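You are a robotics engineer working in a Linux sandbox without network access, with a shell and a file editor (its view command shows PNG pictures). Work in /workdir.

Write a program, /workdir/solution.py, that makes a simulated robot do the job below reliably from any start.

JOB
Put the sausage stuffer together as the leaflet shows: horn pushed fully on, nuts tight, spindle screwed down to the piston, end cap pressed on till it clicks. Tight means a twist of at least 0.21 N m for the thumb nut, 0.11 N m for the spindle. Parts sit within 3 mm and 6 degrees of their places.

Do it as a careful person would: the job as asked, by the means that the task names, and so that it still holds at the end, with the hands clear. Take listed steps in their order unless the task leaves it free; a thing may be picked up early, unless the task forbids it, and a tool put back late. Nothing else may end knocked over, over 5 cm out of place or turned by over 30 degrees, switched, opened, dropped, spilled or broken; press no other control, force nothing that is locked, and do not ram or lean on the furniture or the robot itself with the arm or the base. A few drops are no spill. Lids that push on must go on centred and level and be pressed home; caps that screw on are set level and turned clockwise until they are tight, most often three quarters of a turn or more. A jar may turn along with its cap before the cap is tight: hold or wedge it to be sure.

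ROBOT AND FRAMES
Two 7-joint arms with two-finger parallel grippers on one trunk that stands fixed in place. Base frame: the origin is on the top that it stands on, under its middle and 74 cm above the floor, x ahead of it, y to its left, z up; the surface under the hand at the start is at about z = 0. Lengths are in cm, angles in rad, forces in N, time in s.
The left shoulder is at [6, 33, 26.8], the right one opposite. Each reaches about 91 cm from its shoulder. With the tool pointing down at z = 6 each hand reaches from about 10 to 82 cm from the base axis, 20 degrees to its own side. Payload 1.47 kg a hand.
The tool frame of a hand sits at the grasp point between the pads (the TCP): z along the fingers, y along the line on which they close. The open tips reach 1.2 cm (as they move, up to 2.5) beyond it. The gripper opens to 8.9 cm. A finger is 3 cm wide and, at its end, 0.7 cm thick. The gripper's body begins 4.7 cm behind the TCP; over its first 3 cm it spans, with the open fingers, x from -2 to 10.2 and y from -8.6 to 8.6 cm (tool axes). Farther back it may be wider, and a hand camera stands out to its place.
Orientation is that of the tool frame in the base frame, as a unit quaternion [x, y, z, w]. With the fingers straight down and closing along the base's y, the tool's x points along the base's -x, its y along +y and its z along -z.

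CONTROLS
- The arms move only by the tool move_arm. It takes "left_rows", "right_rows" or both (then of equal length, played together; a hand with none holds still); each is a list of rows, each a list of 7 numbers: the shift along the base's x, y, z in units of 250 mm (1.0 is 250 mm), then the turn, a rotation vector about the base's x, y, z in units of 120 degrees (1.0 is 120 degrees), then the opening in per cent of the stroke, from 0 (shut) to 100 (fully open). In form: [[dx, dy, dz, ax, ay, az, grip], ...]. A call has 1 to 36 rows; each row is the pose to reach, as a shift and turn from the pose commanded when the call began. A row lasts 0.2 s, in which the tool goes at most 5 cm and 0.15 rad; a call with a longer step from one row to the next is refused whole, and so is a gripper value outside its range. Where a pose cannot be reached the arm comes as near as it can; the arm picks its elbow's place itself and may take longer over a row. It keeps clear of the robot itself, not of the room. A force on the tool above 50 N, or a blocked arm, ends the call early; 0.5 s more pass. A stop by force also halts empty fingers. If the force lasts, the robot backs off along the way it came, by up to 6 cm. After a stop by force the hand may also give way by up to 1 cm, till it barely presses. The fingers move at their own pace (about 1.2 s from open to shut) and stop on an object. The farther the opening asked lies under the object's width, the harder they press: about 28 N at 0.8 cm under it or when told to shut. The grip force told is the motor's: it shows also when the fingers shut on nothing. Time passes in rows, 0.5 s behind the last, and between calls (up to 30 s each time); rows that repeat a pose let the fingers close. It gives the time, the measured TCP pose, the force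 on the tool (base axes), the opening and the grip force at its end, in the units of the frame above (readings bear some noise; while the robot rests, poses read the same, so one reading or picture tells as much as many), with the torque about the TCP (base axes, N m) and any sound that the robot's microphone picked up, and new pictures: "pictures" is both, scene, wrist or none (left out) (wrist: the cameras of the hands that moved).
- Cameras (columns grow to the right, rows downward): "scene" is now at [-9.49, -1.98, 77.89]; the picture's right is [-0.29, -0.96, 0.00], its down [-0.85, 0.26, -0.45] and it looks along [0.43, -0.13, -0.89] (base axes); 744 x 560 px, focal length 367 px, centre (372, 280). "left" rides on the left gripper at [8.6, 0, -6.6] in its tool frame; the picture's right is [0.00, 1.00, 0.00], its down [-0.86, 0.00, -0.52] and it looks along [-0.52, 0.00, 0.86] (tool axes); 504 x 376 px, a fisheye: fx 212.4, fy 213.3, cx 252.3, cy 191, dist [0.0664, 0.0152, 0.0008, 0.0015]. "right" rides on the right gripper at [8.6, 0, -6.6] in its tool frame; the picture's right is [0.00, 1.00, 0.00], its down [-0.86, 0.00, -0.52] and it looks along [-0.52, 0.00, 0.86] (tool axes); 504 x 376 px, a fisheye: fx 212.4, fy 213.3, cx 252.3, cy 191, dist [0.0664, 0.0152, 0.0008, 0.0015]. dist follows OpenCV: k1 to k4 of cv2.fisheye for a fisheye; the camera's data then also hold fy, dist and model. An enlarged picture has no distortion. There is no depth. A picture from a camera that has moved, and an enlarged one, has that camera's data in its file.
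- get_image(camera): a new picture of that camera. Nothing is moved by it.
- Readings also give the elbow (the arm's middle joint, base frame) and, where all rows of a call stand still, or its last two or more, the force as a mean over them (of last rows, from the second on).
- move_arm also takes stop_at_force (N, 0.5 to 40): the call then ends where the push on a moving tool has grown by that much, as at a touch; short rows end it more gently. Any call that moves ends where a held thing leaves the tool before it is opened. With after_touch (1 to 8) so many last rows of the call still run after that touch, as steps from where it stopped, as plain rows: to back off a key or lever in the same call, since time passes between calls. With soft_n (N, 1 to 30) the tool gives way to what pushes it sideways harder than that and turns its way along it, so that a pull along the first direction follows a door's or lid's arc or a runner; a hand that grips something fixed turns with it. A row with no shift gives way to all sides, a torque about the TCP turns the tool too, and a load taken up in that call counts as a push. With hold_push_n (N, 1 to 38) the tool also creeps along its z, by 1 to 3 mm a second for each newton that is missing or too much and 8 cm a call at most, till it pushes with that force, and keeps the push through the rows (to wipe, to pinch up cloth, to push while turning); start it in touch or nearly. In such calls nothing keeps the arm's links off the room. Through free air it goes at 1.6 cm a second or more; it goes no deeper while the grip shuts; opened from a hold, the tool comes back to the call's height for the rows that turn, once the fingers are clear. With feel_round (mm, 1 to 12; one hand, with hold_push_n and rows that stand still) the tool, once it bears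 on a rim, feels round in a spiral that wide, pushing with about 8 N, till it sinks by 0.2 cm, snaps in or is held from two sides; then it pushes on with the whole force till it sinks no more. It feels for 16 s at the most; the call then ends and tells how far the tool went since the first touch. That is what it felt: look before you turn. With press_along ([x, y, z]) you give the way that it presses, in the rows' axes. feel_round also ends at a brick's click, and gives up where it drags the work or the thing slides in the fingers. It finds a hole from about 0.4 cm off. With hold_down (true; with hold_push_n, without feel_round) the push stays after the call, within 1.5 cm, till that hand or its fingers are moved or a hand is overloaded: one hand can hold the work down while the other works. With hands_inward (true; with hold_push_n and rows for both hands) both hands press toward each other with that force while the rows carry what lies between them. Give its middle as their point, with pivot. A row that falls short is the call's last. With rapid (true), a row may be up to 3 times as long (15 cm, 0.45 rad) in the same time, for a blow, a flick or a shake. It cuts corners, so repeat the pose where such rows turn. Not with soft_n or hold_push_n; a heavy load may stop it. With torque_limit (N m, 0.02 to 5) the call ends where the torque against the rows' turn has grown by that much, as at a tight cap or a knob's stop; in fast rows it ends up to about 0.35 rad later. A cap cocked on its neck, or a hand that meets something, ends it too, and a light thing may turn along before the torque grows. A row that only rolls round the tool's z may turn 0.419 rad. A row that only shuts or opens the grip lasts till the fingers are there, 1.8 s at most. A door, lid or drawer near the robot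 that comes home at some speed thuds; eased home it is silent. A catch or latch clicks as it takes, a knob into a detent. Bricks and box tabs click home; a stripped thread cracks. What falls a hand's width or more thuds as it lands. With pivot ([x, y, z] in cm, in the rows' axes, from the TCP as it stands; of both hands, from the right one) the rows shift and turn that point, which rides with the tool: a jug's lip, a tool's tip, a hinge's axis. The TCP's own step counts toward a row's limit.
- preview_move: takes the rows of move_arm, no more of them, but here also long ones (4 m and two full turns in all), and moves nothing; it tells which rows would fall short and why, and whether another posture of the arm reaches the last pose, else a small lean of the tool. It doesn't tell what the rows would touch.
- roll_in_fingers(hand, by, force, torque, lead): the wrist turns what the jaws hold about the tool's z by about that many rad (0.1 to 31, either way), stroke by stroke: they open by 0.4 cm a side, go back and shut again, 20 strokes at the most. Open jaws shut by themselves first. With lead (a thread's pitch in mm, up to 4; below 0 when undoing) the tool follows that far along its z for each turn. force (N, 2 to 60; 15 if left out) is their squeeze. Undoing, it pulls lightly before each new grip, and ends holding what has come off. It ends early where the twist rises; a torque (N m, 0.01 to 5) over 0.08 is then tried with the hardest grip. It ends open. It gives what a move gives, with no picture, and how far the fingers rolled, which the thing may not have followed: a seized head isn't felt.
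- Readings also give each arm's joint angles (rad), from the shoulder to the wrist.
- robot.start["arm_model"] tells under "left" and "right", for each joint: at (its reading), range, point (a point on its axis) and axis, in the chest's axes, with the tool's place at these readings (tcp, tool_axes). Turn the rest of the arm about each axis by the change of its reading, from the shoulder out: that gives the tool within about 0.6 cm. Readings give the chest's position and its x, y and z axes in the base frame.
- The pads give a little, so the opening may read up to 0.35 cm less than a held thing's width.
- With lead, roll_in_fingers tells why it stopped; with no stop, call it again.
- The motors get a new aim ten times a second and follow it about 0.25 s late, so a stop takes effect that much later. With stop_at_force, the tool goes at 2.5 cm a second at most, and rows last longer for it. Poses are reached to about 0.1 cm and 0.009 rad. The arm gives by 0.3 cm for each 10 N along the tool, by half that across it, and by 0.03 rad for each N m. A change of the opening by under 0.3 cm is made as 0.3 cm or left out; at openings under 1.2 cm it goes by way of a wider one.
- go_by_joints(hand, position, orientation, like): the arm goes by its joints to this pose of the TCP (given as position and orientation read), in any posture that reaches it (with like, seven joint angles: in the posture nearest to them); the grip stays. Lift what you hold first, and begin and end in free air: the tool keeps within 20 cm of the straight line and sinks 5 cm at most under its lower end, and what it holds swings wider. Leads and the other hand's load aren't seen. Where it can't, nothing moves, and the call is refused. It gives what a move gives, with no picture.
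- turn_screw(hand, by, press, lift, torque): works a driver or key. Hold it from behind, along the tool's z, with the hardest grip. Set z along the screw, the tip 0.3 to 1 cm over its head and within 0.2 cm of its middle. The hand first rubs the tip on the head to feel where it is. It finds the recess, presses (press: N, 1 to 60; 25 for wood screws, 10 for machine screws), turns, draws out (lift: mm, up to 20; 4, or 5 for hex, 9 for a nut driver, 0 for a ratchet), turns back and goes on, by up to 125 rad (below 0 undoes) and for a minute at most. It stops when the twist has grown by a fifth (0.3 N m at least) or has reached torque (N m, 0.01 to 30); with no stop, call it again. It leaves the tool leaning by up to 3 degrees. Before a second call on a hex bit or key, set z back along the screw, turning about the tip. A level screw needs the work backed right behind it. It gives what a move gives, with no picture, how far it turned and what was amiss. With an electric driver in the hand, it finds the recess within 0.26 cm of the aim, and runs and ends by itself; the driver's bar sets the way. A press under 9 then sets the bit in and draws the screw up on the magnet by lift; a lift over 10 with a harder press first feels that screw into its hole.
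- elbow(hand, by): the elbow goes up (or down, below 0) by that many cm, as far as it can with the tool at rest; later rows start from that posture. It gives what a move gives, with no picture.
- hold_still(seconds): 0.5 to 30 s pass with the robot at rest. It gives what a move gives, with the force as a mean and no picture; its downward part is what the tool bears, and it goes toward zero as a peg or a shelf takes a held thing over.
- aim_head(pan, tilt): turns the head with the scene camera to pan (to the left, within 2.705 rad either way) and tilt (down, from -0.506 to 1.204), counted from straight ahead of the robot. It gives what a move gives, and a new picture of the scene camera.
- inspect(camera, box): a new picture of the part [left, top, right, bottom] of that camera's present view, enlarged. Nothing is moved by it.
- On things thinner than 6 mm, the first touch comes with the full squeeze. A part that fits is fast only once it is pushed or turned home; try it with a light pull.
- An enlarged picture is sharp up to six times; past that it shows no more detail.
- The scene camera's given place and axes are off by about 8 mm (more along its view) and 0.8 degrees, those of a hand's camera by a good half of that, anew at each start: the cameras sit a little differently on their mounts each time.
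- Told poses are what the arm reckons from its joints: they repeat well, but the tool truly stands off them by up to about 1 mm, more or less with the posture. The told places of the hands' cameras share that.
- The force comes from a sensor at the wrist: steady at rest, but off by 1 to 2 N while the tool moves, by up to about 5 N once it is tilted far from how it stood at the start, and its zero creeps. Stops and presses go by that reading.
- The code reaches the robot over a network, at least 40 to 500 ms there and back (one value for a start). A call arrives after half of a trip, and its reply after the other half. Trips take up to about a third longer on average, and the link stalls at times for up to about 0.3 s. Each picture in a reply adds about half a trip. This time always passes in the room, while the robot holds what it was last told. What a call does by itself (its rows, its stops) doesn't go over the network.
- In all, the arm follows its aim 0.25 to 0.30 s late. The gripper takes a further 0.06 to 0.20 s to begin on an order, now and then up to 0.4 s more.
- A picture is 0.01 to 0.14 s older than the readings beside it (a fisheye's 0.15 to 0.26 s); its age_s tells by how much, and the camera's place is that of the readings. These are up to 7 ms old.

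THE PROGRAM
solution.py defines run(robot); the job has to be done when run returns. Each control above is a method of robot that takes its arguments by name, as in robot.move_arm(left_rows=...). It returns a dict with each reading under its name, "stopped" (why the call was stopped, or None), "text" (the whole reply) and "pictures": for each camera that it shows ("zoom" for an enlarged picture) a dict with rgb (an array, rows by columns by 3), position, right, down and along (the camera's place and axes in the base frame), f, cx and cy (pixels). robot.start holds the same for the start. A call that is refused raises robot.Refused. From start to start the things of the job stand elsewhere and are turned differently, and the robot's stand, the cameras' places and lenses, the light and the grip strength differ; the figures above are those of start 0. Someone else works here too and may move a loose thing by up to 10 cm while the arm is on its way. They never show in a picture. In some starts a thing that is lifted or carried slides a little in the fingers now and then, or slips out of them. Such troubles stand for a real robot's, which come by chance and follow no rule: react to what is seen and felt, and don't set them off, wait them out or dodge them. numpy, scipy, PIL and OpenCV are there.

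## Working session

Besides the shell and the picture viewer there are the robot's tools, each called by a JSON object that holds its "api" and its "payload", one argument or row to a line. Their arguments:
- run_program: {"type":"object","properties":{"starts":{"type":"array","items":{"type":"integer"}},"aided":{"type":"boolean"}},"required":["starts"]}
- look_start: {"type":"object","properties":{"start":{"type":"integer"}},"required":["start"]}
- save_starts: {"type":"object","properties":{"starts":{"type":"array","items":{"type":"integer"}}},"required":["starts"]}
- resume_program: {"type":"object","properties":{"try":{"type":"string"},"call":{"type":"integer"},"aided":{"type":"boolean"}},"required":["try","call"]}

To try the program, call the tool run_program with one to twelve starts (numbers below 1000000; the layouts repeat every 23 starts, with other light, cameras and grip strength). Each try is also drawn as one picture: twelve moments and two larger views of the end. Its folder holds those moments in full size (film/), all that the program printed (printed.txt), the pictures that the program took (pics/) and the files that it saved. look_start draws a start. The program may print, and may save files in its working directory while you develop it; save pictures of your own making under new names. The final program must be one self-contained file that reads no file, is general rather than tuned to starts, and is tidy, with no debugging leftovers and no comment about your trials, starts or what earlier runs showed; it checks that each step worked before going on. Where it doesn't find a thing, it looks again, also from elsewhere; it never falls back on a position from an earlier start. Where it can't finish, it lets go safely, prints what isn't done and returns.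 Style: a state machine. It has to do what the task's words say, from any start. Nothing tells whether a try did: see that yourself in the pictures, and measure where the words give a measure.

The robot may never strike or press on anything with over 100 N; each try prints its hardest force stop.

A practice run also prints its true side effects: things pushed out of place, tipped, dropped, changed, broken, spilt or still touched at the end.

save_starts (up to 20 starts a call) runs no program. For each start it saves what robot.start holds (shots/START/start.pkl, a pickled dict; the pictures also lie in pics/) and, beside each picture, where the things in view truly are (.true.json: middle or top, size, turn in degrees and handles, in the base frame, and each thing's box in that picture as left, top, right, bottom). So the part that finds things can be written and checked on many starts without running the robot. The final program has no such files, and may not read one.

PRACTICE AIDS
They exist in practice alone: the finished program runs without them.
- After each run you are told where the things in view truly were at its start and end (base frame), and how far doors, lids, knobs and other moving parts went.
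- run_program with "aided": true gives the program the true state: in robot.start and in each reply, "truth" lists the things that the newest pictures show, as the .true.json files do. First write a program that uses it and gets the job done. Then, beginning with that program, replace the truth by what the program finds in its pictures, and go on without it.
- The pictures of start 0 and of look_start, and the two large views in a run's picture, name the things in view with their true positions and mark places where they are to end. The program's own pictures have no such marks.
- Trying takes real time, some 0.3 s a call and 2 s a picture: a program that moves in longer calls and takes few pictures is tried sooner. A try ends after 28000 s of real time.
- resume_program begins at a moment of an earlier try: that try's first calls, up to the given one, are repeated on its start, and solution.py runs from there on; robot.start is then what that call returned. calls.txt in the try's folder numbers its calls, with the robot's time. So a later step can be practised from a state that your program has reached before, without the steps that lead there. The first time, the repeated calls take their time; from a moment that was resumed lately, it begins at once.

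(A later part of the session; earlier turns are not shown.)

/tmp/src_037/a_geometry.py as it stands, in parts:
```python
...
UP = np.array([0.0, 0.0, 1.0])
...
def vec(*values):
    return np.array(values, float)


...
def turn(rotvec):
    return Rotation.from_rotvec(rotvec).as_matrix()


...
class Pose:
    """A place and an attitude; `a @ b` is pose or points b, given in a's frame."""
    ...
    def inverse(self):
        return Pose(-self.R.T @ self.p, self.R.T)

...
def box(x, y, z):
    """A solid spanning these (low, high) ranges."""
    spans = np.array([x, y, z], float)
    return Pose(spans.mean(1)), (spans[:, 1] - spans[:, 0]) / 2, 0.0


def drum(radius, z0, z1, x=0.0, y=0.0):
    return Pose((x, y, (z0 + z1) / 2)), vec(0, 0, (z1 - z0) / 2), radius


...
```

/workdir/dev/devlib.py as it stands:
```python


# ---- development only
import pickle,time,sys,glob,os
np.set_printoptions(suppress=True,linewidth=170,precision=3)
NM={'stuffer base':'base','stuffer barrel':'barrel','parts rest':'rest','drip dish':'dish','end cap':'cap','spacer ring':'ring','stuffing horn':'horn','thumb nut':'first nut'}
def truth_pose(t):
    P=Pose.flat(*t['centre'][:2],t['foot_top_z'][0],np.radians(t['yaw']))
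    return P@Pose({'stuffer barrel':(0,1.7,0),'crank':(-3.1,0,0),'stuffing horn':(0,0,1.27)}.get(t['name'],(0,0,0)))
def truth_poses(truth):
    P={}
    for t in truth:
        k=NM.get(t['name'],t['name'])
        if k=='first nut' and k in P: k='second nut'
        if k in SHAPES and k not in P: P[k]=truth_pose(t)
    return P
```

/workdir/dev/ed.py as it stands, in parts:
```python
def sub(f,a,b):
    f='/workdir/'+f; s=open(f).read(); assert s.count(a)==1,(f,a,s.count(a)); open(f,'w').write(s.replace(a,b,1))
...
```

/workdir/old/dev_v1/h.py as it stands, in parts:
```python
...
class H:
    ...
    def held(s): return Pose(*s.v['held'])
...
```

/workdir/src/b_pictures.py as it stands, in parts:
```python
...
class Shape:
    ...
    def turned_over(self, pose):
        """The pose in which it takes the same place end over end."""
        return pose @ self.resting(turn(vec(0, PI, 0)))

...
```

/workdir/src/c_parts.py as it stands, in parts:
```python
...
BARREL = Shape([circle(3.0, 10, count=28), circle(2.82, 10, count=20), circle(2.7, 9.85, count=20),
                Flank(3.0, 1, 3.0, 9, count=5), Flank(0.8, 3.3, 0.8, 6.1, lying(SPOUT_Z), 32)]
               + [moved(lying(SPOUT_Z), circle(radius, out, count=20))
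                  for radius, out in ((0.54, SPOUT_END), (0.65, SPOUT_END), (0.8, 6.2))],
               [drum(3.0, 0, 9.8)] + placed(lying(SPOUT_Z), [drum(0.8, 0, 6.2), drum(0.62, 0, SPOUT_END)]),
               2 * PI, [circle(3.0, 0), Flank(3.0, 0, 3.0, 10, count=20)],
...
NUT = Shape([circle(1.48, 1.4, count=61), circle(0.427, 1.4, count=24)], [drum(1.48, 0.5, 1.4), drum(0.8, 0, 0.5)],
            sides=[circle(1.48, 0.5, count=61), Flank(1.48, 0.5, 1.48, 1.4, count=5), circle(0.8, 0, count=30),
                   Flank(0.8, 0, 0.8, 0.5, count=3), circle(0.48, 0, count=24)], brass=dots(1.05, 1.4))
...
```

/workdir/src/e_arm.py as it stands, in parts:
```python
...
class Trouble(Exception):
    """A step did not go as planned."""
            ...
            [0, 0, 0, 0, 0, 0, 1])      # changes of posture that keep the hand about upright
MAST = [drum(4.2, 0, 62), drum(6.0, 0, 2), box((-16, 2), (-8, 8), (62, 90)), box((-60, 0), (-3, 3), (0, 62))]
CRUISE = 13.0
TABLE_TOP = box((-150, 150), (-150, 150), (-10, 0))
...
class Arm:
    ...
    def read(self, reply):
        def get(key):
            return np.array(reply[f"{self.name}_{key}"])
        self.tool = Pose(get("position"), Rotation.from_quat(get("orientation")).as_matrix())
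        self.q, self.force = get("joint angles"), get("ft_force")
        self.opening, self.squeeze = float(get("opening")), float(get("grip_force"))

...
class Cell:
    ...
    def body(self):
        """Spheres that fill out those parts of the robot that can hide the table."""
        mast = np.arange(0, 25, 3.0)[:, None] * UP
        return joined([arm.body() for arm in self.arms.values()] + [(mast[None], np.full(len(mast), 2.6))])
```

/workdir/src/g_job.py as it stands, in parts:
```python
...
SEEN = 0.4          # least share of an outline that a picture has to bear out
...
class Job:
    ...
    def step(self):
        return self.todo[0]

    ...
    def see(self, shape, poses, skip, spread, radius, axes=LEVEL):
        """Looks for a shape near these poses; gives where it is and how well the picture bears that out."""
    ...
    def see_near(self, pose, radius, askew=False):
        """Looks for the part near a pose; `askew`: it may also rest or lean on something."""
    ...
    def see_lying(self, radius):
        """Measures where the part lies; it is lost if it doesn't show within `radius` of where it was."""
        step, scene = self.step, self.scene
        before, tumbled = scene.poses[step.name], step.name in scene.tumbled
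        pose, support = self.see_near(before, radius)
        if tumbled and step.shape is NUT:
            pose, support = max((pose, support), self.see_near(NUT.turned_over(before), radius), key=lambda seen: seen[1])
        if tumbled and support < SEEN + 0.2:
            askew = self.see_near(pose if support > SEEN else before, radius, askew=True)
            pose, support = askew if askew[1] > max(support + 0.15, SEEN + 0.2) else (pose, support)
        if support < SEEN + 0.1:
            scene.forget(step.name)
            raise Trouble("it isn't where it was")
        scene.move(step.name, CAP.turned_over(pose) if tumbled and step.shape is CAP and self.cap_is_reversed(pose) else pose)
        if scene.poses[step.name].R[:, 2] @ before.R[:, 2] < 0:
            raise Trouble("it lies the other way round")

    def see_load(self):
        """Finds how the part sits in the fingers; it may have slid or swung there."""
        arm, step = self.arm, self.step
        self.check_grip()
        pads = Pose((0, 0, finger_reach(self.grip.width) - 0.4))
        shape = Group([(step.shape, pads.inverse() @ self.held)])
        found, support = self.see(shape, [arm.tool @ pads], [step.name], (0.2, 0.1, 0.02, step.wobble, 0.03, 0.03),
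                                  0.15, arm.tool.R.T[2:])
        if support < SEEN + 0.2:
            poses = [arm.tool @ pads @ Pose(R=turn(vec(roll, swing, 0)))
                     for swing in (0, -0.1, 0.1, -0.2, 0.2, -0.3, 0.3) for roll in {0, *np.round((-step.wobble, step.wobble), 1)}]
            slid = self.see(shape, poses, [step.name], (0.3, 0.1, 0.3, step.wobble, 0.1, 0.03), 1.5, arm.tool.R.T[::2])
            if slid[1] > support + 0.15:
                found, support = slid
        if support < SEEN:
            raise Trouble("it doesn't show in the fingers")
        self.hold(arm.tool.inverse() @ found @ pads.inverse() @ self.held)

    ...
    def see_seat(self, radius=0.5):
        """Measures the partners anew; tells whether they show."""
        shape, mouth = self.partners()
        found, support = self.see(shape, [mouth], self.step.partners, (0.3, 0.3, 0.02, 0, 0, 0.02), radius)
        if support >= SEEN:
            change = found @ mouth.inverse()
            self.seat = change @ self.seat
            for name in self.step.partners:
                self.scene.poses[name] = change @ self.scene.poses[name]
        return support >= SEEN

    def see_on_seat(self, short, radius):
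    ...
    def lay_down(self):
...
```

```bash
cd /workdir && sed -n 371,730p src/g_job.py
```

```text
        scene.doubt *= 1 - 0.6 * scene.nearness(target, 9)
        offsets = [vec(0, 0, 0)] + [out * heading(angle) for out in (7, 13) for angle in ALL_ROUND[::3]]
        tools = [tool_down(target + offset + height * UP, yaw) @ Pose((-4, 0, 0))
                 for offset in offsets for yaw in ALL_ROUND[::4] for height in (26, 34)]
        views = []
        for arm in self.cell.arms.values():
            if not len(arm.load):
                cost, postures = arm.rate([[tool] for tool in tools], STROKE, self.obstacles())
                cost += [0.4 * np.linalg.norm(tool @ vec(4, 0, 26) - target) + 0.5 * np.linalg.norm(
                    lens_pixels(arm.lens, (tool @ arm.eye).inverse() @ target[None]) - (252, 120)) / 20 for tool in tools]
                views.append((cost.min(), arm, postures[cost.argmin()]))
        cost, arm, postures = min(views, key=lambda view: view[0])
        if np.isfinite(cost):
            arm.set_grip(STROKE)
            arm.other.park(self.obstacles(), postures)
            arm.go(postures[0], self.obstacles())
            self.cell.rest()
            scene.examine(arm.look(target + np.r_[dots(15, 0), dots(10, 10)]), arm.screens())
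        return self.seek

    def calibrate(self):
        """Finds how a hand's camera sits on its mount, from four views of the base with only the wrist rolled."""
        arm = self.arm = next(arm for arm in self.cell.arms.values() if arm.name not in self.calibrated)
        base = self.scene.poses["base"]
        spots = [base @ vec(x, y, 22) for x, y in ((0, 4.5), (0, 0), (4, 4.5), (-4, 4.5), (0, 9), (0, -5))]
        tools = [tool_down(spot, yaw) for spot in spots for yaw in (0, PI)]
        cost, postures = arm.rate([[tool] for tool in tools], STROKE, self.obstacles(), spin=True)
        if not np.isfinite(cost.min()):
            raise Trouble(f"the {arm.name} hand can't get over the base")
        postures = np.repeat(postures[np.argmin(cost + 0.3 * np.arange(len(cost)))], 4, 0)
        postures[:, 6] = np.linspace(2.3, -2.3, 4) * (1 if arm.q[6] > 0 else -1)
        self.travel(postures)
        pictures, places, turns = [], [], (0, -0.04, 0.04, -0.08, 0.08)
        for posture in postures:
            arm.go(posture, self.obstacles())
            self.cell.rest()
            found, support = self.see(BASE, [base @ Pose.flat(0, 0, 0, yaw) for yaw in turns], ["base"],
                                      (1, 1, 0.5, 0.01, 0.01, 0.05), 3.5)
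            if support < SEEN:
                self.scene.forget("base")
                raise Trouble("the base isn't where it was")
            base, turns = Pose.flat(*base.p, found.yaw), (0,)
            places.append(found.p)
            pictures.append(arm.look(found @ BASE.outline(50 * UP)[0]))
        shifts = np.concatenate([np.c_[LEVEL.T, -picture.told.R] for picture in pictures])
        rough = np.linalg.lstsq(shifts, np.concatenate(places), rcond=None)[0]
        base, mount = Pose.flat(*rough[:2], 0, base.yaw), np.r_[rough[2:], 0, 0, 0]

        def unpack(x):
            return base.nudged(x[:6]), [picture.told.nudged(mount + x[6:]) for picture in pictures]

        x, support = adjust(BASE, pictures, unpack, (1, 1, 0, 0.003, 0.003, 0.05, 0.7, 0.7, 0.7, 0.007, 0.007, 0.007),
                            (12, 8, 5, 3, 2.5, 2.5), self.scene.solids("base"))
        if support < SEEN + 0.15:
            raise Trouble(f"the {arm.name} camera's views of the base don't agree")
        arm.mount, self.troubles = mount + x[6:], 0
        base = unpack(x)[0]
        self.scene.anchor(Pose.flat(*base.p[:2], 0, base.yaw))
        self.calibrated.append(arm.name)
        return self.calibrate if len(self.calibrated) < 2 else self.survey

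    def approach(self):
        """Chooses hand and grasp, goes over the part and measures where it lies."""
        step = self.step
        choice = direct = self.choose(direct=True)
        relay = step.relay + 100 * self.relays
        if direct[0] > relay + 3:
            other = self.choose(direct=False)
            choice = other if other[0] + relay < direct[0] else direct
        if (not np.isfinite(choice[0]) or len(self.failed) > 3) and step.name not in self.scene.rides_on:
            return self.shove
        if not np.isfinite(choice[0]):
            raise Trouble("neither hand can take it")
        self.direct = choice is direct
        _, self.arm, self.grip, self.grasp, postures = choice
        self.failed.append((self.arm.name, postures[0]))
        self.arm.set_grip(self.grip.gape)
        self.travel(postures)
        self.cell.rest()
        self.see_lying(2.0)
        if not np.isfinite(self.rate_taking(self.arm, self.grip, [self.scene.poses[step.name] @ self.grasp])[0][0]):
            raise Trouble("it lies too badly for this grasp")
        return self.take

    def shove(self):
        """Pushes a part that lies too badly to be taken a little way toward free room, with the closed fingers."""
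        step, scene = self.step, self.scene
        self.failed = []
        self.arm, ways, postures = self.choose_shove()
        self.arm.set_grip(0)
        self.travel(postures)
        if not self.arm.move(ways[1], 1.0, stop_at_force=4)["stopped"]:
            self.arm.move(ways[2], 0.5, stop_at_force=7)
            scene.move(step.name, scene.poses[step.name].shifted(self.arm.tool.p - ways[1].p))
            self.arm.move(self.arm.tool.shifted(unit(ways[1].p - ways[2].p)))
        self.arm.rise()
        scene.tumbled.add(step.name)
        scene.forget(step.name)
        raise Trouble("it had to be pushed clear")

    def take(self):
        arm, step = self.arm, self.step
        arm.move(self.scene.poses[step.name] @ self.grasp @ Pose((0, 0, -3.5)), rest=2, stop_at_force=8)
        self.see_lying(0.5)
        self.source = self.scene.poses[step.name]
        self.grip_at(self.source @ self.grasp)
        self.failed.pop()
        self.scene.lift(step.name)
        arm.move(arm.tool.shifted(CRUISE * UP), 2.0)
        self.check_grip()
        return self.carry

    def grip_at(self, tool):
        arm, step = self.arm, self.step
        reply = arm.move(tool, 1.0, rest=1, stop_at_force=8)
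        if np.linalg.norm(arm.tool.p - tool.p) > 0.3:
            raise Trouble(f"the hand doesn't get down to it: {reply['stopped']}")
        arm.set_grip(self.grip.shut)
        self.check_grip()
        held = arm.tool.inverse() @ self.scene.poses[step.name]
        self.hold(held.shifted(-(held @ self.grasp.p) * vec(0, 1, 0)))

    def set_down(self):
        """Lays the part on a free spot, from where it can be taken in a better way."""
        self.relays += 1
        if self.relays > 5:
            raise Trouble("no grasp brings it to its seat")
        self.lay_down()
        return self.approach

    def lay_down(self):
        arm, step = self.arm, self.step
        lies = step.shape.resting(turn(step.lies))
        places = self.scene.free_places(step.name, lies)
        tool = self.laying(self.grip, self.held.inverse())[0] @ self.held.inverse()
        cost, postures = arm.rate([[(place @ tool).shifted(up * UP) for up in (CRUISE, 1.2)] for place in places],
                                  self.grip.loose, self.obstacles(step.name))
        if not np.isfinite(cost.min()):
            raise Trouble("there is no free spot for it")
        cost += self.rate_lying([place @ lies for place in places]) + 0.02 * np.arange(len(places))
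        place = places[cost.argmin()]
        self.travel(postures[cost.argmin()], step.name)
        self.cell.rest()
        self.see_load()
        tool = place @ self.laying(self.grip, self.held.inverse())[0] @ self.held.inverse()
        arm.move(tool.shifted(2 * UP), stop_at_force=8)
        arm.move(tool.shifted(-0.5 * UP), 0.2, stop_at_force=3)
        self.let_go()
        self.scene.poses[step.name] = place @ lies
        arm.rise()

    def carry(self):
        arm, step = self.arm, self.step
        if not self.direct:
            return self.set_down
        cost, postures, seats = self.rate_putting(arm, [self.held.inverse()])
        if not np.isfinite(cost[0] + (self.rate_bracing(arm, postures[0])[0] if step.braced else 0)):
            return self.set_down
        self.seat = seats[0]
        self.travel(postures[0], step.name)
        return self.brace if step.braced else self.align

    def brace(self):
        """The other hand holds the barrel down: its closed fingers push from the rim toward the middle of the foot."""
        helper = self.arm.other
        _, postures, tool = self.rate_bracing(self.arm, self.rate_putting(self.arm, [self.held.inverse()])[1][0])
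        helper.set_grip(0)
        helper.go(postures[0], self.obstacles(self.step.name))
        self.bracing = True
        helper.move(tool.shifted(0.6 * UP), 1.0, rest=1, stop_at_force=8)
        to_foot = unit(self.scene.poses["barrel"].p - tool @ vec(0, 0, finger_reach(0)))
        if helper.drive(to_foot, 22, 1.6, stay=True) < 22:
            raise Trouble("the other hand doesn't bear on the barrel's rim")
        return self.align

    def align(self):
        """Looks at the part and at its seat from close by, and brings the part just short of its partner."""
        arm, step = self.arm, self.step
        arm.move(self.aim(step.standoff, step.aside), 2.0)
        arm.move(self.viewpoint(), 2.0, rest=2)
        self.see_load()
        if not self.see_seat():
            self.scene.forget("base")
            raise Trouble(f"the {step.partners[0]} isn't where it was")
        arm.move(self.aim(step.entry + 1.0), 2.0, stop_at_force=8)
        self.engaged, self.cell.heard = True, ""
        arm.settle_at(self.aim(step.entry + 0.4))
        self.check_grip()
        return self.insert

    def insert(self):
        """Slides or pushes the part on, to its seat or to the start of its thread."""
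        arm, step = self.arm, self.step
        if not step.braced:
            depth = self.short() - step.travel + 0.3 + 0.03 * step.push
            arm.move(arm.tool.shifted(-depth * self.back), 0.25, rest=1, stop_at_force=step.push, soft_n=1.5)
            self.check_grip()
        if self.short() > step.travel + SEATED / 2:
            arm.drive(-self.back, step.push, self.short() - step.travel + 0.8)
        if self.short() > step.entry - 0.3 and not step.braced:
            arm.move(arm.tool, rest=5, hold_push_n=8, press_along=(-self.back).tolist(), feel_round=3)
        self.cell.rest()
        self.see_load()
        if self.short() > step.travel + SEATED + (0 if step.braced else SEATED + step.play):
            raise Trouble(f"it sticks {self.short() - step.travel:.1f} cm short")
        return self.screw if step.pitch else self.click if step.click else self.release

    def screw(self):
        arm, step = self.arm, self.step
        aside = arm.tool @ (self.held @ step.grip.tips * vec(1, 0, 1)) - self.seat.p if self.held else np.zeros(3)
        short = (self.scene.poses[step.name].p - self.seat.p) @ self.back
        self.let_go()
        for _ in range(9):
            height = short + step.grip.tips[2] + finger_reach(step.grip.width)
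            arm.settle_at(tool_down(self.seat.p + (*aside[:2], height), tool_yaw(arm.tool)))
            before = arm.tool.p[2]
            reply = self.cell.call("roll_in_fingers", hand=arm.name, lead=10 * step.pitch, torque=step.torque,
                                   by=min(31.0, 2 * PI * (max(short, 0) + 0.15) / step.pitch))
            arm.grip = arm.opening
            self.cell.rest()
            short = self.see_on_seat(short + arm.tool.p[2] - before, 1.0)
            if short is None:
                raise Trouble("it doesn't show on its thread")
            if "torque" in (reply["stopped"] or ""):
                if short < SEATED:
                    return self.release
                self.cell.call("roll_in_fingers", hand=arm.name, lead=-10 * step.pitch, by=-PI)
                arm.grip = arm.opening
                raise Trouble(f"it binds on its thread, {short:.1f} cm short")
        raise Trouble(f"it doesn't come tight, {short:.1f} cm short")

    def click(self):
        """Presses the cap home with the closed fingers; it would slide between them."""
        arm, step = self.arm, self.step
        over = tool_down(self.seat @ ((step.entry + CAP_TOP + finger_reach(0)) * UP), tool_yaw(arm.tool))
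        self.let_go()
        arm.move(over.shifted(UP))
        arm.set_grip(0)
        arm.settle_at(over.shifted(0.3 * UP))
        arm.move(over.shifted(-step.entry * UP), 0.2, stop_at_force=3)
        arm.drive(-UP, step.click, step.entry)
        arm.move(over.shifted(UP))
        if "snap" not in self.cell.heard and "click" not in self.cell.heard:
            raise Trouble("it doesn't click")
        return self.release

    def release(self):
        """Lets go, draws back and checks that the part sits where it should."""
        step = self.step
        self.let_go()
        self.arm.rise()
        short = self.see_on_seat(0.0, 1.2)
        if short is None or short > SEATED + step.play:
            raise Trouble("it doesn't sit on its seat")
        self.unbrace()
        self.scene.mount(step.name, self.seat @ step.hangs)
        if step.name == "spindle":
            self.turn_spindle_frame()
        self.todo.pop(0)
        self.troubles, self.relays, self.engaged, self.failed, self.seat = 0, 0, False, [], None
        return self.seek if self.todo else self.finish

    def turn_spindle_frame(self):
        """Lays the spindle's x through the corner of its hexagon that points most nearly along the base's x."""
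        place, yaw = self.scene.poses["spindle"].p, self.scene.poses["base"].yaw
        poses = [Pose.flat(*place, yaw + k * PI / 30) for k in (0, -1, 1, -2, 2, -3, 3, -4, 4, 5)]
        found, support = self.see(HEX, poses, ["spindle"], (0.05, 0.05, 0, 0, 0, 0.1), 0.12)
        self.scene.poses["spindle"] = Pose.flat(*place, found.yaw if support > SEEN else yaw)

    def recover(self):
        """Draws back from whatever went wrong, and goes on from where the part now is."""
        if self.arm is None:
            return self.survey
        if self.held and self.holds():
            self.withdraw()
            return self.seek
        if self.held and not self.engaged:
            self.scene.tumbled.add(self.step.name)
            if np.linalg.norm((self.arm.tool @ self.held).p[:2] - self.source.p[:2]) < 2:
                self.scene.poses[self.step.name] = self.source
            else:
                self.hold(self.held)
                self.scene.forget(self.step.name)
        self.let_go()
        self.arm.rise()
        if self.engaged:
            return self.regrip
        self.unbrace()
        return self.survey if len(self.calibrated) < 2 else self.seek

    def withdraw(self):
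        """Takes the held part off its partner, the way it went on, and up."""
        arm, step = self.arm, self.step
        if self.engaged and step.braced:
            arm.drive(self.back, step.push, step.entry + 0.5 - self.short())
            self.cell.rest()
            self.see_load()
            if self.short() < step.entry:
                self.let_go()
                raise Trouble("it doesn't come off again")
        if self.engaged:
            arm.move(arm.tool.shifted((step.entry + 3 - self.short()) * self.back), 0.3, soft_n=1.5)
        self.engaged = False
        self.unbrace()
        arm.rise()

    def regrip(self):
        """Takes hold again of a part that was let go on its partner but isn't home."""
        arm, step = self.arm, self.step
        short = self.see_on_seat(step.entry / 2, step.entry / 2 + 0.5)
        if short is None:
            self.engaged = False
            self.scene.tumbled.add(step.name)
            self.scene.forget(step.name)
            raise Trouble(f"it isn't on the {step.partners[0]}")
        if step.pitch and short < step.travel + SEATED:
            return self.screw
        tool = min((self.seat.shifted(short * self.back) @ alike @ self.grasp for alike in step.alike),
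                   key=lambda tool: np.linalg.norm(turn_of(tool.R @ arm.tool.R.T)))
        self.seat = (tool @ self.grasp.inverse()).shifted(-short * self.back)
        self.scene.poses[step.name] = tool @ self.grasp.inverse()
        arm.move(tool.shifted(3 * UP))
        self.grip_at(tool)
        return self.insert

    def give_up(self):
        """Lays down what the hand holds, or leaves it on its partner, and draws the hands back."""
        for action in (self.unload, self.let_go, self.arm.rise, self.unbrace) if self.arm else ():
            try:
                action()
            except Trouble as trouble:
                print(trouble)
        return self.finish

    def unload(self):
        if self.held and self.holds() and not self.engaged:
            try:
                self.withdraw()
                self.lay_down()
            except Trouble:
                self.arm.move(self.arm.tool.shifted(-lowest(self.arm.tool, self.arm.in_tool()) * UP), 1.0, stop_at_force=3)

    def finish(self):
        try:
            if self.arm:
                self.arm.park(self.obstacles())
        except Trouble as trouble:
            print(trouble)
        print("Not done: " + ", ".join(step.name for step in self.todo) if self.todo else "The stuffer is put together.")
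        return None


def run(robot):
    Job(robot).run()
```

```bash
cd /workdir && cat dev/build.py dev/ed.py dev/x5.py dev/t27.py dev/t28.py dev/mockall.sh; cat dev/wrap.py
```

```text
"""python dev/build.py final | dev [aid] [resume=022_start4:123] [stop=cap:align] [x=dev/x1.py]"""
import sys,glob,ast,re
src=''.join(open(f).read() for f in sorted(glob.glob('/workdir/src/*.py')))
a=sys.argv[1:]; o=dict(x.split('=') for x in a if '=' in x)
if a[0]!='final':
    states=re.findall(r'    def (\w+)\(self\)',src.split('# ---- states')[1]); states=[s for s in states if re.search(rf'self\.{s}\b(?!\()',src)]
    r=o.get('resume','').split(':')
    src+=open('/workdir/dev/devlib.py').read()+f"\nAIDED={'aid' in a}; RESUME={(r[0],int(r[1])) if r[0] else None}; STOP={tuple(o['stop'].split(':')) if 'stop' in o else None}; STATES={states}\n"+open('/workdir/dev/wrap.py').read()
    if 'x' in o: src+=open('/workdir/'+o['x']).read()
ast.parse(src); open('/workdir/solution.py','w').write(src); print(len(src.split('\n')),'lines')
def sub(f,a,b):
    f='/workdir/'+f; s=open(f).read(); assert s.count(a)==1,(f,a,s.count(a)); open(f,'w').write(s.replace(a,b,1))
def between(f,a,b,new):
    f='/workdir/'+f; s=open(f).read(); i=s.index(a); j=s.index(b,i) if b else len(s); open(f,'w').write(s[:i]+new+s[j:])
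A,B,C,D,E,F,G=['src/'+x for x in 'a_geometry.py b_pictures.py c_parts.py d_kinematics.py e_arm.py f_scene.py g_job.py'.split()]

# the real job, with parts dropped on the lift or in transit
INJ={}
_play=Arm.play
def play(s,shifts,turns,**o):
    who=sys._getframe(1).f_code.co_name
    lift=who=='move' and sys._getframe(2).f_code.co_name=='take'
    if INJ and len(s.load) and (lift if INJ['mode']=='lift' else who=='glide'):
        k=INJ['row']
        if k>=len(shifts) and not lift: INJ['row']-=len(shifts)
        else:
            k=min(k,len(shifts)-1); n=min(k+4,len(shifts)); g=np.full(n,100*s.grip/STROKE); g[k:]=min(100*(s.opening+1.5)/STROKE,100)
            s.cell.call('move_arm',**{f'{s.name}_rows':np.c_[shifts[:n]/25,turns[:n]/(2*PI/3),g].tolist()}); s.grip=s.opening
            s.cell.call('hold_still',seconds=1.5); log('   DROPPED',INJ['mode'],'at',s.tool.p.round(1),'lean',round(tool_lean(s.tool),2)); INJ.clear(); raise Trouble('dropped')
    return _play(s,shifts,turns,**o)
Arm.play=play
def tell(j,name):
    t=j.cell.robot.get_image(camera='scene').get('truth',[])
    return [(np.round(x['centre'],1).tolist(),np.round(x['foot_top_z'],1).tolist(),x['yaw']) for x in t if NM.get(x['name'],x['name'])==name.replace('second','first')]
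def experiment(j):
    rng=np.random.default_rng(int(1000*abs(j.cell.arms['left'].tool.p.sum())+100*j.cell.robot.start['pictures']['scene']['position'][2]))
    state,cur,out,mode=j.survey,None,[],''
    if RESUME: state=getattr(j,pickle.load(open(glob.glob(f'/workdir/runs/{RESUME[0]}*')[0]+f'/ck{RESUME[1]:04d}.pkl','rb'))['state']); cur=j.step; rng.random(RESUME[1])
    while state:
        if len(j.calibrated)==2 and j.todo and j.step is not cur:
            cur=j.step; INJ.clear()
            if rng.random()<DROP: INJ.update(mode='lift',row=int(rng.integers(1,7))) if rng.random()<LIFT else INJ.update(mode='transit',row=int(rng.integers(1,20)))
            log('=====',cur.name,INJ)
        try: state=state()
        except Trouble as e:
            out.append(f'{cur.name[:6] if cur else ""}:{" ".join(str(e).split()[:4])}')
            if str(e)=='dropped': log('   TRUTH',tell(j,cur.name))
            j.troubles+=1; state=j.recover if j.troubles<TRIES else j.give_up
        except Exception:
            import traceback; log(traceback.format_exc()); print('CRASH'); break
    log('=====',' | '.join(out))
DROP=.7; LIFT=.35
"""replay of a hunt/survey picture: t27.py run_start n [name]"""
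exec(open('/workdir/dev/rs.py').read())
def replay(d,n,show=None):
    dd=glob.glob(f'/workdir/runs/{d}*')[0]; f=glob.glob(f'{dd}/[hm]{n:04d}.pkl')[0]; s=pickle.load(open(f,'rb'))
    j=restore(d,max(k for k in (int(x[-8:-4]) for x in glob.glob(dd+'/ck*')) if k<n)); c=j.cell; sc=j.scene
    for h,a in c.arms.items(): a.q=s['q'][h]; a.tool=dec(s['tools'][h],c); a.opening=STROKE
    def mk(p,R): return Picture(dict(rgb=s['rgb'],position=p,right=R[:,0],down=R[:,1],along=R[:,2],f=s['f'],cx=s['centre'][0]+.5,cy=s['centre'][1]+.5))
    if isinstance(sc.__dict__.get('missed'),type(None)): sc.missed={}
    sc.looks+=1; before=set(sc.lost); t=time.time()
    global sightings; s0=sightings
    def spy(p,maps,sh,spots,scr):
        r=s0(p,maps,sh,spots,scr)
        if show: print('   ',round(sh.lies.tilt,1),[(P.p[:2].round(1).tolist(),round(float(a),2),round(float(colour_match(p,maps,sh,P,scr)),2)) for P,a in sorted(r,key=lambda x:-x[1])[:3]])
        return r
    sightings=spy
    if '/h' in f[-10:]:
        pic=mk(*s['camera']); a=min(c.arms.values(),key=lambda a:np.linalg.norm(a.camera.p-pic.camera.p)); sc.examine(pic,a.screens())
    else: pic=mk(*s['told']); sc.survey(pic)
    sightings=s0
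    print(d,n,{k:(sc.poses[k].p.round(1).tolist(),round(sc.poses[k].tilt,2)) for k in before-set(sc.lost)},'lost',list(sc.lost),round(time.time()-t,1),'s'); return j,pic
if len(sys.argv)>2: replay(sys.argv[1],int(sys.argv[2]),True)
"""upright barrel in all early hunt/survey pictures"""
exec(open('/workdir/dev/ld.py').read()); sys.path.insert(0,'/workdir/dev'); from truth import layout
import re,os
def cases():
    if os.path.exists('/tmp/barrel_cases.pkl'): return pickle.load(open('/tmp/barrel_cases.pkl','rb'))
    out=[]
    for d in sorted(glob.glob('/workdir/runs/03[4579]*')):
        n=int(d.split('start')[1]); log=open(d+'/log.txt').read(); m=re.search(r'#(\d+) t=\S+ real=\S+ \w+ take',log); end=int(m.group(1)) if m else 999
        T=truth_poses(layout(n))['barrel']; k=0
        for f in sorted(glob.glob(d+'/[hm]0*.pkl')):
            if not 30<int(f[-8:-4])<end: continue
            try: s=load(f)
            except Exception: continue
            p=s['pic']; pts=T@BARREL.outline(50*UP)[0]
            if not p.inside(p.project(pts),5).all(): continue
            m=[fit(BARREL,search(p,BARREL,[T],1.2)[0],[p],(.5,.5,0,0,0,.1))]
            if m[0][1]>.45 and k<3: out.append((f,m[0][0].p,m[0][0].yaw,m[0][1])); k+=1
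    pickle.dump(out,open('/tmp/barrel_cases.pkl','wb')); return out
def test():
    res=[]
    for f,at,yaw,sup in cases():
        p=load(f)['pic']; rng=np.random.default_rng(1)
        spots=level_grid(np.arange(-9,9,.5),np.arange(-9,9,.5)).reshape(-1,3)+at+rng.uniform(-.25,.25,3)*vec(1,1,0)
        maps=colour_maps(p,at+level_grid(np.arange(-24,24,2.),np.arange(-24,24,2.)).reshape(-1,3))
        c=[(a*colour_match(p,maps,BARREL,R,[]),a,np.linalg.norm(R.p-at)<.6 and abs(wrap(R.yaw-yaw))<.15) for R,a in sightings(p,maps,BARREL,spots,[])]
        res.append((max([x[0] for x in c if x[2]],default=0),max([x[0] for x in c if not x[2]],default=0),sup,f[-18:]))
    print(len(res),'missed',[(r[3],round(r[0],2),round(r[2],2)) for r in res if r[0]<FOUND]); print('false',sorted([(round(r[1],2),round(r[0],2),r[3]) for r in res])[-5:]); print('median',np.median([r[0] for r in res]))
if __name__=='__main__': t=time.time(); test(); print(time.time()-t)
#!/bin/bash
# usage: mockall.sh from to
export OMP_NUM_THREADS=1; cd /workdir
timeout 3000 python dev/mock.py $(seq $1 2 $2) > /tmp/m1.txt 2>&1 &
timeout 3000 python dev/mock.py $(seq $(($1+1)) 2 $2) > /tmp/m2.txt 2>&1; wait
cat /tmp/m1.txt /tmp/m2.txt | grep -v "is put together" | sed 's/first :/n1:/; s/second:/n2:/' | cut -c1-200


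# ---- dev wrapper: logging, checkpoints, aided search
class Counted:
    def __init__(s,robot,start,n): s.r=robot; s.start=start; s.n=n; s.Refused=robot.Refused; s.t=0; s.truth={}; s.last=None
    def __getattr__(s,name):
        def f(**k):
            try: r=getattr(s.r,name)(**k)
            except s.Refused as e: log('   REFUSED',name,np.round(k.get('position',0),1),np.round(k.get('like',0),2),str(e)[:200]); raise
            s.n+=1; s.t=r.get('time',s.t); s.last=r
            if 'truth' in r: s.seen=r['truth']
            if name in('move_arm','roll_in_fingers','go_by_joints'):
                h=k.get('hand') or ('left' if 'left_rows' in k else 'right')
                snd=[l for l in r['text'].split('\n') if l.startswith('heard')]
                if r['stopped'] or snd or len(k)>1 and name!='go_by_joints' or sys._getframe(3).f_code.co_name=='drive':
                    log(f"   #{s.n} {name} {h}",' '.join(f'{a}={np.round(np.array(b,float),2)}' for a,b in k.items() if 'rows' not in a and a!='hand'),'->',(r['stopped'] or '').split(';')[0].replace('stopped in','').replace('the force on the tool changed by as much as was asked','force'),np.round(r[h+'_position'],2),'F',r[h+'_ft_force'],'M',r[h+'_moment'],'open',r[h+'_opening'],r[h+'_grip_force'],*snd)
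            return r
        return f
GRIPS=[g for s in STEPS for g in (s.grip,*s.spare,*RESCUES.get(s.name,()))]
LOG=open('log.txt','w')
def log(*a): print(*a,file=LOG,flush=True)
def enc(v):
    if isinstance(v,Pose): return ('@Pose',v.p,v.R)
    if isinstance(v,Arm): return ('@Arm',v.name)
    if isinstance(v,Step): return ('@Step',v.name)
    if isinstance(v,Grip): return ('@Grip',GRIPS.index(v))
    if isinstance(v,dict): return {k:enc(x) for k,x in v.items()}
    if isinstance(v,list): return [enc(x) for x in v]
    return v
def dec(v,cell):
    if isinstance(v,tuple) and v and isinstance(v[0],str):
        if v[0]=='@Pose': return Pose(v[1],v[2])
        if v[0]=='@Arm': return cell.arms[v[1]]
        if v[0]=='@Grip': return GRIPS[v[1]%len(GRIPS)]
        if v[0]=='@Step': return next(s for s in STEPS if s.name==v[1])
    if isinstance(v,dict): return {k:dec(x,cell) for k,x in v.items()}
    if isinstance(v,list): return [dec(x,cell) for x in v]
    return v
def fields(o,*skip): return enc({k:v for k,v in o.__dict__.items() if k not in skip and not callable(v)})
def picdata(p): return dict(rgb=p.rgb.astype(np.uint8),told=(p.told.p,p.told.R),camera=(p.camera.p,p.camera.R),f=p.f,centre=p.centre)
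_look=Arm.look
def look(s,p): LAST['pic']=_look(s,p); return LAST['pic']
Arm.look=look; LAST={}
def keep(j,shape,Q,skip,who):
    p=LAST.pop('pic',None); n=j.cell.robot.n; name=j.step.name if j.todo else 'end'
    if p is None: return
    im=p.rgb[:,:,::-1].astype(np.uint8).copy()
    for u in p.project(Q@visible_outline(p,shape,Q,j.screens(*skip))[0]): cv2.circle(im,tuple(int(v) for v in np.round(u*16)),16,(0,255,0),-1,cv2.LINE_AA,4)
    cv2.imwrite(f"v{n:04d}_{name.replace(' ','')}_{who}.jpg",im,[1,92])
    pickle.dump(dict(picdata(p),step=name,who=who,pose=(Q.p,Q.R),tool=(j.arm.tool.p,j.arm.tool.R),opening=j.arm.opening,poses=enc(j.scene.poses)),open(f'p{n:04d}.pkl','wb'))
class DevScene(Scene):
    def note(s,pic,kind,before):
        r=s.cell.robot; new=[k for k in before if k not in s.lost]
        log(f"   #{r.n} {kind} found",{k:(*s.poses[k].p.round(1).tolist(),int(np.degrees(s.poses[k].yaw)),int(np.degrees(s.poses[k].tilt))) for k in new},'lost',list(s.lost))
        im=pic.rgb[:,:,::-1].astype(np.uint8).copy()
        for k in new:
            for u in pic.project(s.poses[k]@visible_outline(pic,s.figure(k),s.poses[k])[0]): cv2.circle(im,tuple(int(v) for v in np.round(u*16)),16,(0,255,0),-1,cv2.LINE_AA,4)
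        cv2.imwrite(f"v{r.n:04d}_{kind}.jpg",im,[1,90])
        pickle.dump(dict(picdata(pic),q={h:a.q for h,a in s.cell.arms.items()},table=enc(s.cell.table),scene=fields(s,'cell'),before=enc(before),tools={h:enc(a.tool) for h,a in s.cell.arms.items()}),open(f'{kind[0] if kind=="hunt" else "m"}{r.n:04d}.pkl','wb'))
    def survey(s,pic): b=dict(s.lost); super().survey(pic); s.note(pic,'survey',b)
    def examine(s,pic,scr): b=dict(s.lost); super().examine(pic,scr); s.note(pic,'hunt',b)
class DevJob(Job):
    def see(s,shape,poses,*a,**k):
        Q,sup=super().see(shape,poses,*a,**k); d=poses[0].inverse()@Q; keep(s,shape,Q,a[0],sys._getframe(1).f_code.co_name)
        log(f"   #{s.cell.robot.n} {sys._getframe(1).f_code.co_name} sup {sup:.2f} d",d.p.round(2),np.degrees(turn_of(d.R)).round(1),'at',Q.p.round(2),round(np.degrees(Q.yaw),1)); return Q,sup
    def checkpoint(s,name):
        r=s.cell.robot; log(f"#{r.n} t={r.t:.0f} real={time.time()-T0:.0f} {s.step.name if s.todo else ''} {name} {s.arm.name if s.arm else ''}")
        pickle.dump(dict(state=name,job=fields(s,'cell','scene'),scene=fields(s.scene,'cell'),table=enc(s.cell.table),head=s.cell.head,calls=s.cell.calls,
            arms={h:fields(a,'cell','chain','lens') for h,a in s.cell.arms.items()}),open(f'ck{r.n:04d}.pkl','wb'))
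def traced(name):
    def f(s):
        s.checkpoint(name)
        if STOP and (s.step.name if s.todo else '',name)==STOP: return None
        try: return getattr(Job,name)(s)
        except Trouble as e: log('   TROUBLE',e); raise
    f.__name__=name; setattr(DevJob,name,f)
for _n in STATES: traced(_n)
def run(robot):
    global JOB,T0
    T0=time.time(); state=None
    if RESUME:
        d,n=RESUME; d=glob.glob(f'/workdir/runs/{d}*')[0]; start=pickle.load(open(d+'/start.pkl','rb')); ck=pickle.load(open(f'{d}/ck{n:04d}.pkl','rb'))
    else: start,n=dict(robot.start),0
    pickle.dump(start,open('start.pkl','wb'))
    j=JOB=DevJob(Counted(robot,start,n))
    j.scene=DevScene(j.cell)
    if RESUME:
        c=j.cell; j.__dict__.update(dec(ck['job'],c)); j.scene.__dict__.update(dec(ck['scene'],c)); c.head,c.calls=ck['head'],ck['calls']
        if ck['table']: c.set_table(dec(ck['table'],c))
        for h,a in c.arms.items(): a.__dict__.update(dec(ck['arms'][h],c))
        state=getattr(j,ck['state'])
    if 'experiment' in globals(): return experiment(j)
    try: j.run(state)
    except Exception as e:
        import traceback; log(traceback.format_exc()); print('CRASH',repr(e)[:100])
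    print('calls',j.cell.robot.n,'t',j.cell.robot.t,'real',round(time.time()-T0))
```

```bash
cd /workdir && cp -r src /tmp/src_039 && cat > /tmp/e1.py <<'EOF'
exec(open('/workdir/dev/ed.py').read())
# 1 twist in the fingers
sub(G,'''            poses = [arm.tool @ pads @ Pose(R=turn(vec(roll, swing, 0)))
                     for swing in (0, -0.1, 0.1, -0.2, 0.2, -0.3, 0.3) for roll in {0, *np.round((-step.wobble, step.wobble), 1)}]
            slid = self.see(shape, poses, [step.name], (0.3, 0.1, 0.3, step.wobble, 0.1, 0.03), 1.5, arm.tool.R.T[::2])
''','''            rolls, twists = {0, *np.round((-step.wobble, step.wobble), 1)}, (-0.08, 0.08, -0.16, 0.16, -0.24, 0.24)
            turns = [vec(roll, swing, 0) for swing in (0, -0.1, 0.1, -0.2, 0.2, -0.3, 0.3) for roll in rolls]
            turns += [twist * self.held.R[:, 2] for twist in twists if step.shape is BARREL]
            slid = self.see(shape, [arm.tool @ pads @ Pose(R=turn(by)) for by in turns], [step.name],
                            (0.3, 0.1, 0.3, step.wobble, 0.1, 0.05), 1.5, arm.tool.R.T[::2])
''')
sub(G,'''        self.relays += 1
        if self.relays > 5:
            raise Trouble("no grasp brings it to its seat")
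        self.lay_down()
''','''        if self.relays > 5:
            raise Trouble("no grasp brings it to its seat")
        self.lay_down()
        self.relays += 1
''')
# 2
sub(G,'''        if support >= SEEN:
            change = found @ mouth.inverse()''','''        shows = support > SEEN - 0.1
        if shows:
            change = found @ mouth.inverse()''')
sub(G,'''        return support >= SEEN
''','''        return shows
''')
# 5
sub(G,'''            pose, support = max((pose, support), self.see_near(NUT.turned_over(before), radius), key=lambda seen: seen[1])
''','''            twin = self.see_near(NUT.turned_over(before), radius)     # from above, only an upright one is unmistakable
            pose, support = twin if twin[1] > support + 0.05 - 0.2 * before.R[2, 2] else (pose, support)
''')
# 6
sub(E,'''MAST = [drum(4.2, 0, 62), drum(6.0, 0, 2), box((-16, 2), (-8, 8), (62, 90)), box((-60, 0), (-3, 3), (0, 62))]
''','''MAST = [drum(4.2, 0, 62), drum(6.0, 0, 2), box((-6, 8), (-3.5, 3.5), (0, 12)), box((-16, 2), (-8, 8), (62, 90)),
        box((-60, 0), (-3, 3), (0, 62))]
''')
sub(E,'''        mast = np.arange(0, 25, 3.0)[:, None] * UP
''','''        mast = np.r_[np.arange(0, 25, 3.0)[:, None] * UP, list(product((2, 5.5), (-1.5, 1.5), (1, 4, 7, 10)))]
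''')
EOF
python /tmp/e1.py; grep -n "mast\|MAST" src/*.py; cat dev/t25.py | head -30; grep -n "nut.*see_near\|see_near" runs/039_start1000/log.txt | head -20
```

```text
src/e_arm.py:13:MAST = [drum(4.2, 0, 62), drum(6.0, 0, 2), box((-6, 8), (-3.5, 3.5), (0, 12)), box((-16, 2), (-8, 8), (62, 90)),
src/e_arm.py:296:        self.room = Solids(MAST + placed(table, [box((depth, 200), (-200, 200), (0, 300)),
src/e_arm.py:307:        mast = np.r_[np.arange(0, 25, 3.0)[:, None] * UP, list(product((2, 5.5), (-1.5, 1.5), (1, 4, 7, 10)))]
src/e_arm.py:308:        return joined([arm.body() for arm in self.arms.values()] + [(mast[None], np.full(len(mast), 2.6))])
exec(open('/workdir/dev/ld.py').read())
import re
rows=[]
for f in sorted(glob.glob('/workdir/runs/03[457]*/v*_see_lying.jpg')):
    if 'nut' not in f and 'cap' not in f: continue
    s=load(re.sub(r'v(\d+)_.*',r'p\1.pkl',f)); name=s['step']; pic=s['pic']; sh=SHAPES[name]
    P=s['pose']@Pose(R=s['poses'][name].R); scr=placed(s['tool'],gripper_screens(s['opening']))
    H=1.4 if 'nut' in name else 1.7
    tw=P@Pose(H*UP,turn(vec(0,PI,0)))
    if 'nut' in name:
        out=[]
        for Q in (P,tw):
            g=Group([(sh,Pose(R=Q.R))]); a=search(pic,g,[Pose(Q.p)],.6,scr)[0]; out.append(fit(g,a,[pic],(.5,.5,.05,.05,.05,0),scr)[1])
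        rows.append((name[-3:],out[0]-out[1],f[-45:-14],np.round(out,2),round(P.tilt,1)))
    else:
        F=min((P,tw),key=lambda Q:Q.R[:,2]@(pic.camera.p-Q.p))
        m,a=(np.median(sample(pic.smooth,pic.project(F@circle(r,0,count=16)[0])).mean(1)) for r in (.15,.75))
        rows.append(('cap',m/a,f[-45:-14],np.round([m,a]),round(P.tilt,1)))
for k in ('nut','cap'):
    r=sorted([x for x in rows if x[0]==k],key=lambda x:x[1]); print(k,len(r),np.percentile([x[1] for x in r],[25,50,75]).round(2))
    for x in r[:16 if k=='nut' else 8]: print(round(x[1],2),*x[2:])
21:   #68 see_near sup 0.83 d [ 0.24 -0.24  0.  ] [0. 0. 0.] at [ 18.57 -58.86   1.1 ] 0.0
24:   #70 see_near sup 0.88 d [ 0.01 -0.01  0.  ] [0. 0. 0.] at [ 18.58 -58.87   1.1 ] 0.0
42:   #103 see_near sup 0.63 d [-0.07 -0.08  0.  ] [0.  0.  0.4] at [ 19.26 -31.62   6.17] 0.4
45:   #105 see_near sup 0.13 d [0.35 0.28 0.  ] [ 0.   0.  -1.8] at [ 19.61 -31.33   6.17] -1.8
53:   #119 see_near sup 0.81 d [ 0.15 -0.18  0.  ] [0.  0.  6.8] at [ 19.03 -36.97   6.17] 6.8
56:   #121 see_near sup 0.84 d [ 0.05 -0.07  0.  ] [0.  0.  2.7] at [ 19.08 -37.04   6.17] 2.7
64:   #138 see_near sup 0.87 d [-0.28  0.02  0.  ] [ 0.   0.  -9.3] at [ 24.69 -22.36   6.17] -9.3
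67:   #140 see_near sup 0.75 d [ 0.04 -0.02  0.  ] [0.  0.  0.1] at [ 24.73 -22.38   6.17] 0.1
74:   #149 see_near sup 0.84 d [-0.68  0.62  0.01] [0.  0.1 1.2] at [ 24.04 -21.76   6.18] 1.2
77:   #151 see_near sup 0.79 d [ 0.02 -0.04 -0.  ] [ 0.1 -0.  -0. ] at [ 24.06 -21.79   6.18] -0.0
94:   #175 see_near sup 0.97 d [-0.15 -0.07  0.  ] [0.  0.  0.2] at [26.66  4.64  2.67] 0.2
97:   #177 see_near sup 0.95 d [0.02 0.01 0.  ] [0.  0.  0.1] at [26.68  4.66  2.67] 0.1
111:   #194 see_near sup 0.96 d [ 0.02 -0.01 -0.  ] [ 0.  -0.3  0. ] at [39.39 12.21  1.14] 0.0
114:   #196 see_near sup 0.96 d [ 0.03 -0.02 -0.04] [ 0.1  0.1 -0. ] at [39.42 12.19  1.1 ] -0.0
134:   #290 see_near sup 0.86 d [ 0.33 -0.02  0.  ] [0. 0. 0.] at [ 45.61 -62.58   2.7 ] 0.0
137:   #292 see_near sup 0.80 d [-0.   -0.02  0.  ] [0. 0. 0.] at [ 45.61 -62.6    2.7 ] 0.0
153:   #319 see_near sup 0.82 d [ 0.17 -0.09  0.  ] [0. 0. 0.] at [ 40.26 -40.29   1.15] 0.0
156:   #321 see_near sup 0.80 d [0.03 0.03 0.  ] [0. 0. 0.] at [ 40.29 -40.26   1.15] 0.0
173:   #345 see_near sup 0.99 d [ 0.14 -0.17  0.  ] [0. 0. 0.] at [ 25.   -44.01   1.4 ] 0.0
176:   #347 see_near sup 0.94 d [0.01 0.02 0.  ] [0. 0. 0.] at [ 25.01 -43.99   1.4 ] 0.0
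```

```bash
cd /workdir && export OMP_NUM_THREADS=1; cat dev/ld.py dev/rs.py; timeout 500 python dev/t28.py
```

```text
import pickle,sys,time,glob
for f in sorted(glob.glob('/workdir/src/*.py'))+['/workdir/dev/devlib.py']: exec(compile(open(f).read(),f,'exec'))
def dec(v):
    if isinstance(v,tuple) and v and isinstance(v[0],str) and v[0]=='@Pose': return Pose(v[1],v[2])
    if isinstance(v,dict): return {k:dec(x) for k,x in v.items()}
    if isinstance(v,list): return [dec(x) for x in v]
    return v
def load(f):
    s=dec(pickle.load(open(f,'rb'))); R=s['camera'][1]
    s['pic']=Picture(dict(rgb=s['rgb'],position=s['camera'][0],right=R[:,0],down=R[:,1],along=R[:,2],f=s['f'],cx=s['centre'][0]+.5,cy=s['centre'][1]+.5))
    for k in('pose','tool'):
        if k in s: s[k]=Pose(*s[k])
    return s
def dots(p,sh,pose,scr=(),sc=1,col=(0,255,0),im=None):
    if im is None: im=cv2.resize(p.rgb[:,:,::-1].astype(np.uint8),None,fx=sc,fy=sc,interpolation=cv2.INTER_CUBIC).copy()
    for u in p.project(pose@visible_outline(p,sh,pose,scr)[0]): cv2.circle(im,tuple(int(v) for v in np.round(((u+.5)*sc-.5)*16)),14,col,-1,cv2.LINE_AA,4)
    return im
def sheet(ims,cols,name='s'):
    H=max(i.shape[0] for i in ims); W=max(i.shape[1] for i in ims); O=np.zeros((-(-len(ims)//cols)*H,cols*W,3),np.uint8)
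    for k,i in enumerate(ims): O[k//cols*H:k//cols*H+i.shape[0],k%cols*W:k%cols*W+i.shape[1]]=i
    cv2.imwrite(f'/workdir/pics/{name}.png',O)
"""restore(run_start, n) -> Job on a Mock robot, at that checkpoint"""
import sys; _a=sys.argv; sys.argv=['x']; __name__='lib'
exec(open('/workdir/dev/mock.py').read()); sys.argv=_a
GRIPS=[g for s in STEPS for g in (s.grip,*s.spare,*RESCUES.get(s.name,()))]
_w=open('/workdir/dev/wrap.py').read(); exec(_w[_w.index('def dec('):_w.index('def fields')])
def restore(d,n,cls=Job):
    d=glob.glob(f'/workdir/runs/{d}*')[0]; r=Mock(0); r.start=pickle.load(open(d+'/start.pkl','rb')); r.r=dict(r.start); ck=pickle.load(open(f'{d}/ck{n:04d}.pkl','rb'))
    r.ch={h:Chain(r.start['arm_model'][h],np.array(r.start['chest position']),1 if h=='right' else -1) for h in HANDS}
    j=cls(r); c=j.cell; j.__dict__.update(dec(ck['job'],c)); j.scene.__dict__.update(dec(ck['scene'],c)); c.head,c.calls=ck['head'],ck['calls']; c.set_table(dec(ck['table'],c)); j.log=[]; r.width=lambda:j.grip.width
    for h,a in c.arms.items(): a.__dict__.update(dec(ck['arms'][h],c)); r.setq(h,a.q); r.r[h+'_opening']=a.opening; r.r[h+'_grip_force']=a.squeeze
    return j
63 missed [('start131/h0064.pkl', np.float64(0.47), np.float32(0.56)), ('start131/h0109.pkl', np.float64(0.46), np.float32(0.57)), ('start137/h0066.pkl', np.float64(0.46), np.float32(0.65)), ('start138/h0064.pkl', np.float64(0.41), np.float32(0.46)), ('start138/m0059.pkl', 0, np.float32(0.78)), ('start139/h0062.pkl', 0, np.float32(0.62)), ('start139/h0121.pkl', 0, np.float32(0.63)), ('start140/h0068.pkl', np.float64(0.42), np.float32(0.63)), ('start141/h0129.pkl', 0, np.float32(0.76)), ('start141/m0058.pkl', 0, np.float32(0.76)), ('start144/m0059.pkl', np.float64(0.0), np.float32(0.8)), ('start100/h0090.pkl',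 np.float64(0.0), np.float32(0.9)), ('start102/h0066.pkl', np.float64(0.47), np.float32(0.54)), ('start102/h0118.pkl', np.float64(0.4), np.float32(0.55)), ('tart1003/h0064.pkl', 0, np.float32(0.76)), ('tart1003/h0125.pkl', 0, np.float32(0.78)), ('tart1003/h0182.pkl', 0, np.float32(0.78)), ('tart1005/h0063.pkl', np.float64(0.48), np.float32(0.67)), ('tart1005/m0058.pkl', 0, np.float32(0.82))]
false [(np.float64(0.41), 0, 'tart1003/h0182.pkl'), (np.float64(0.42), np.float64(0.51), 'start142/h0065.pkl'), (np.float64(0.46), np.float64(0.63), 'start130/m0058.pkl'), (np.float64(0.54), np.float64(0.67), 'tart1002/m0058.pkl'), (np.float64(0.63), np.float64(0.73), 'start128/m0059.pkl')]
median 0.5786615610122681
39.57547330856323
```

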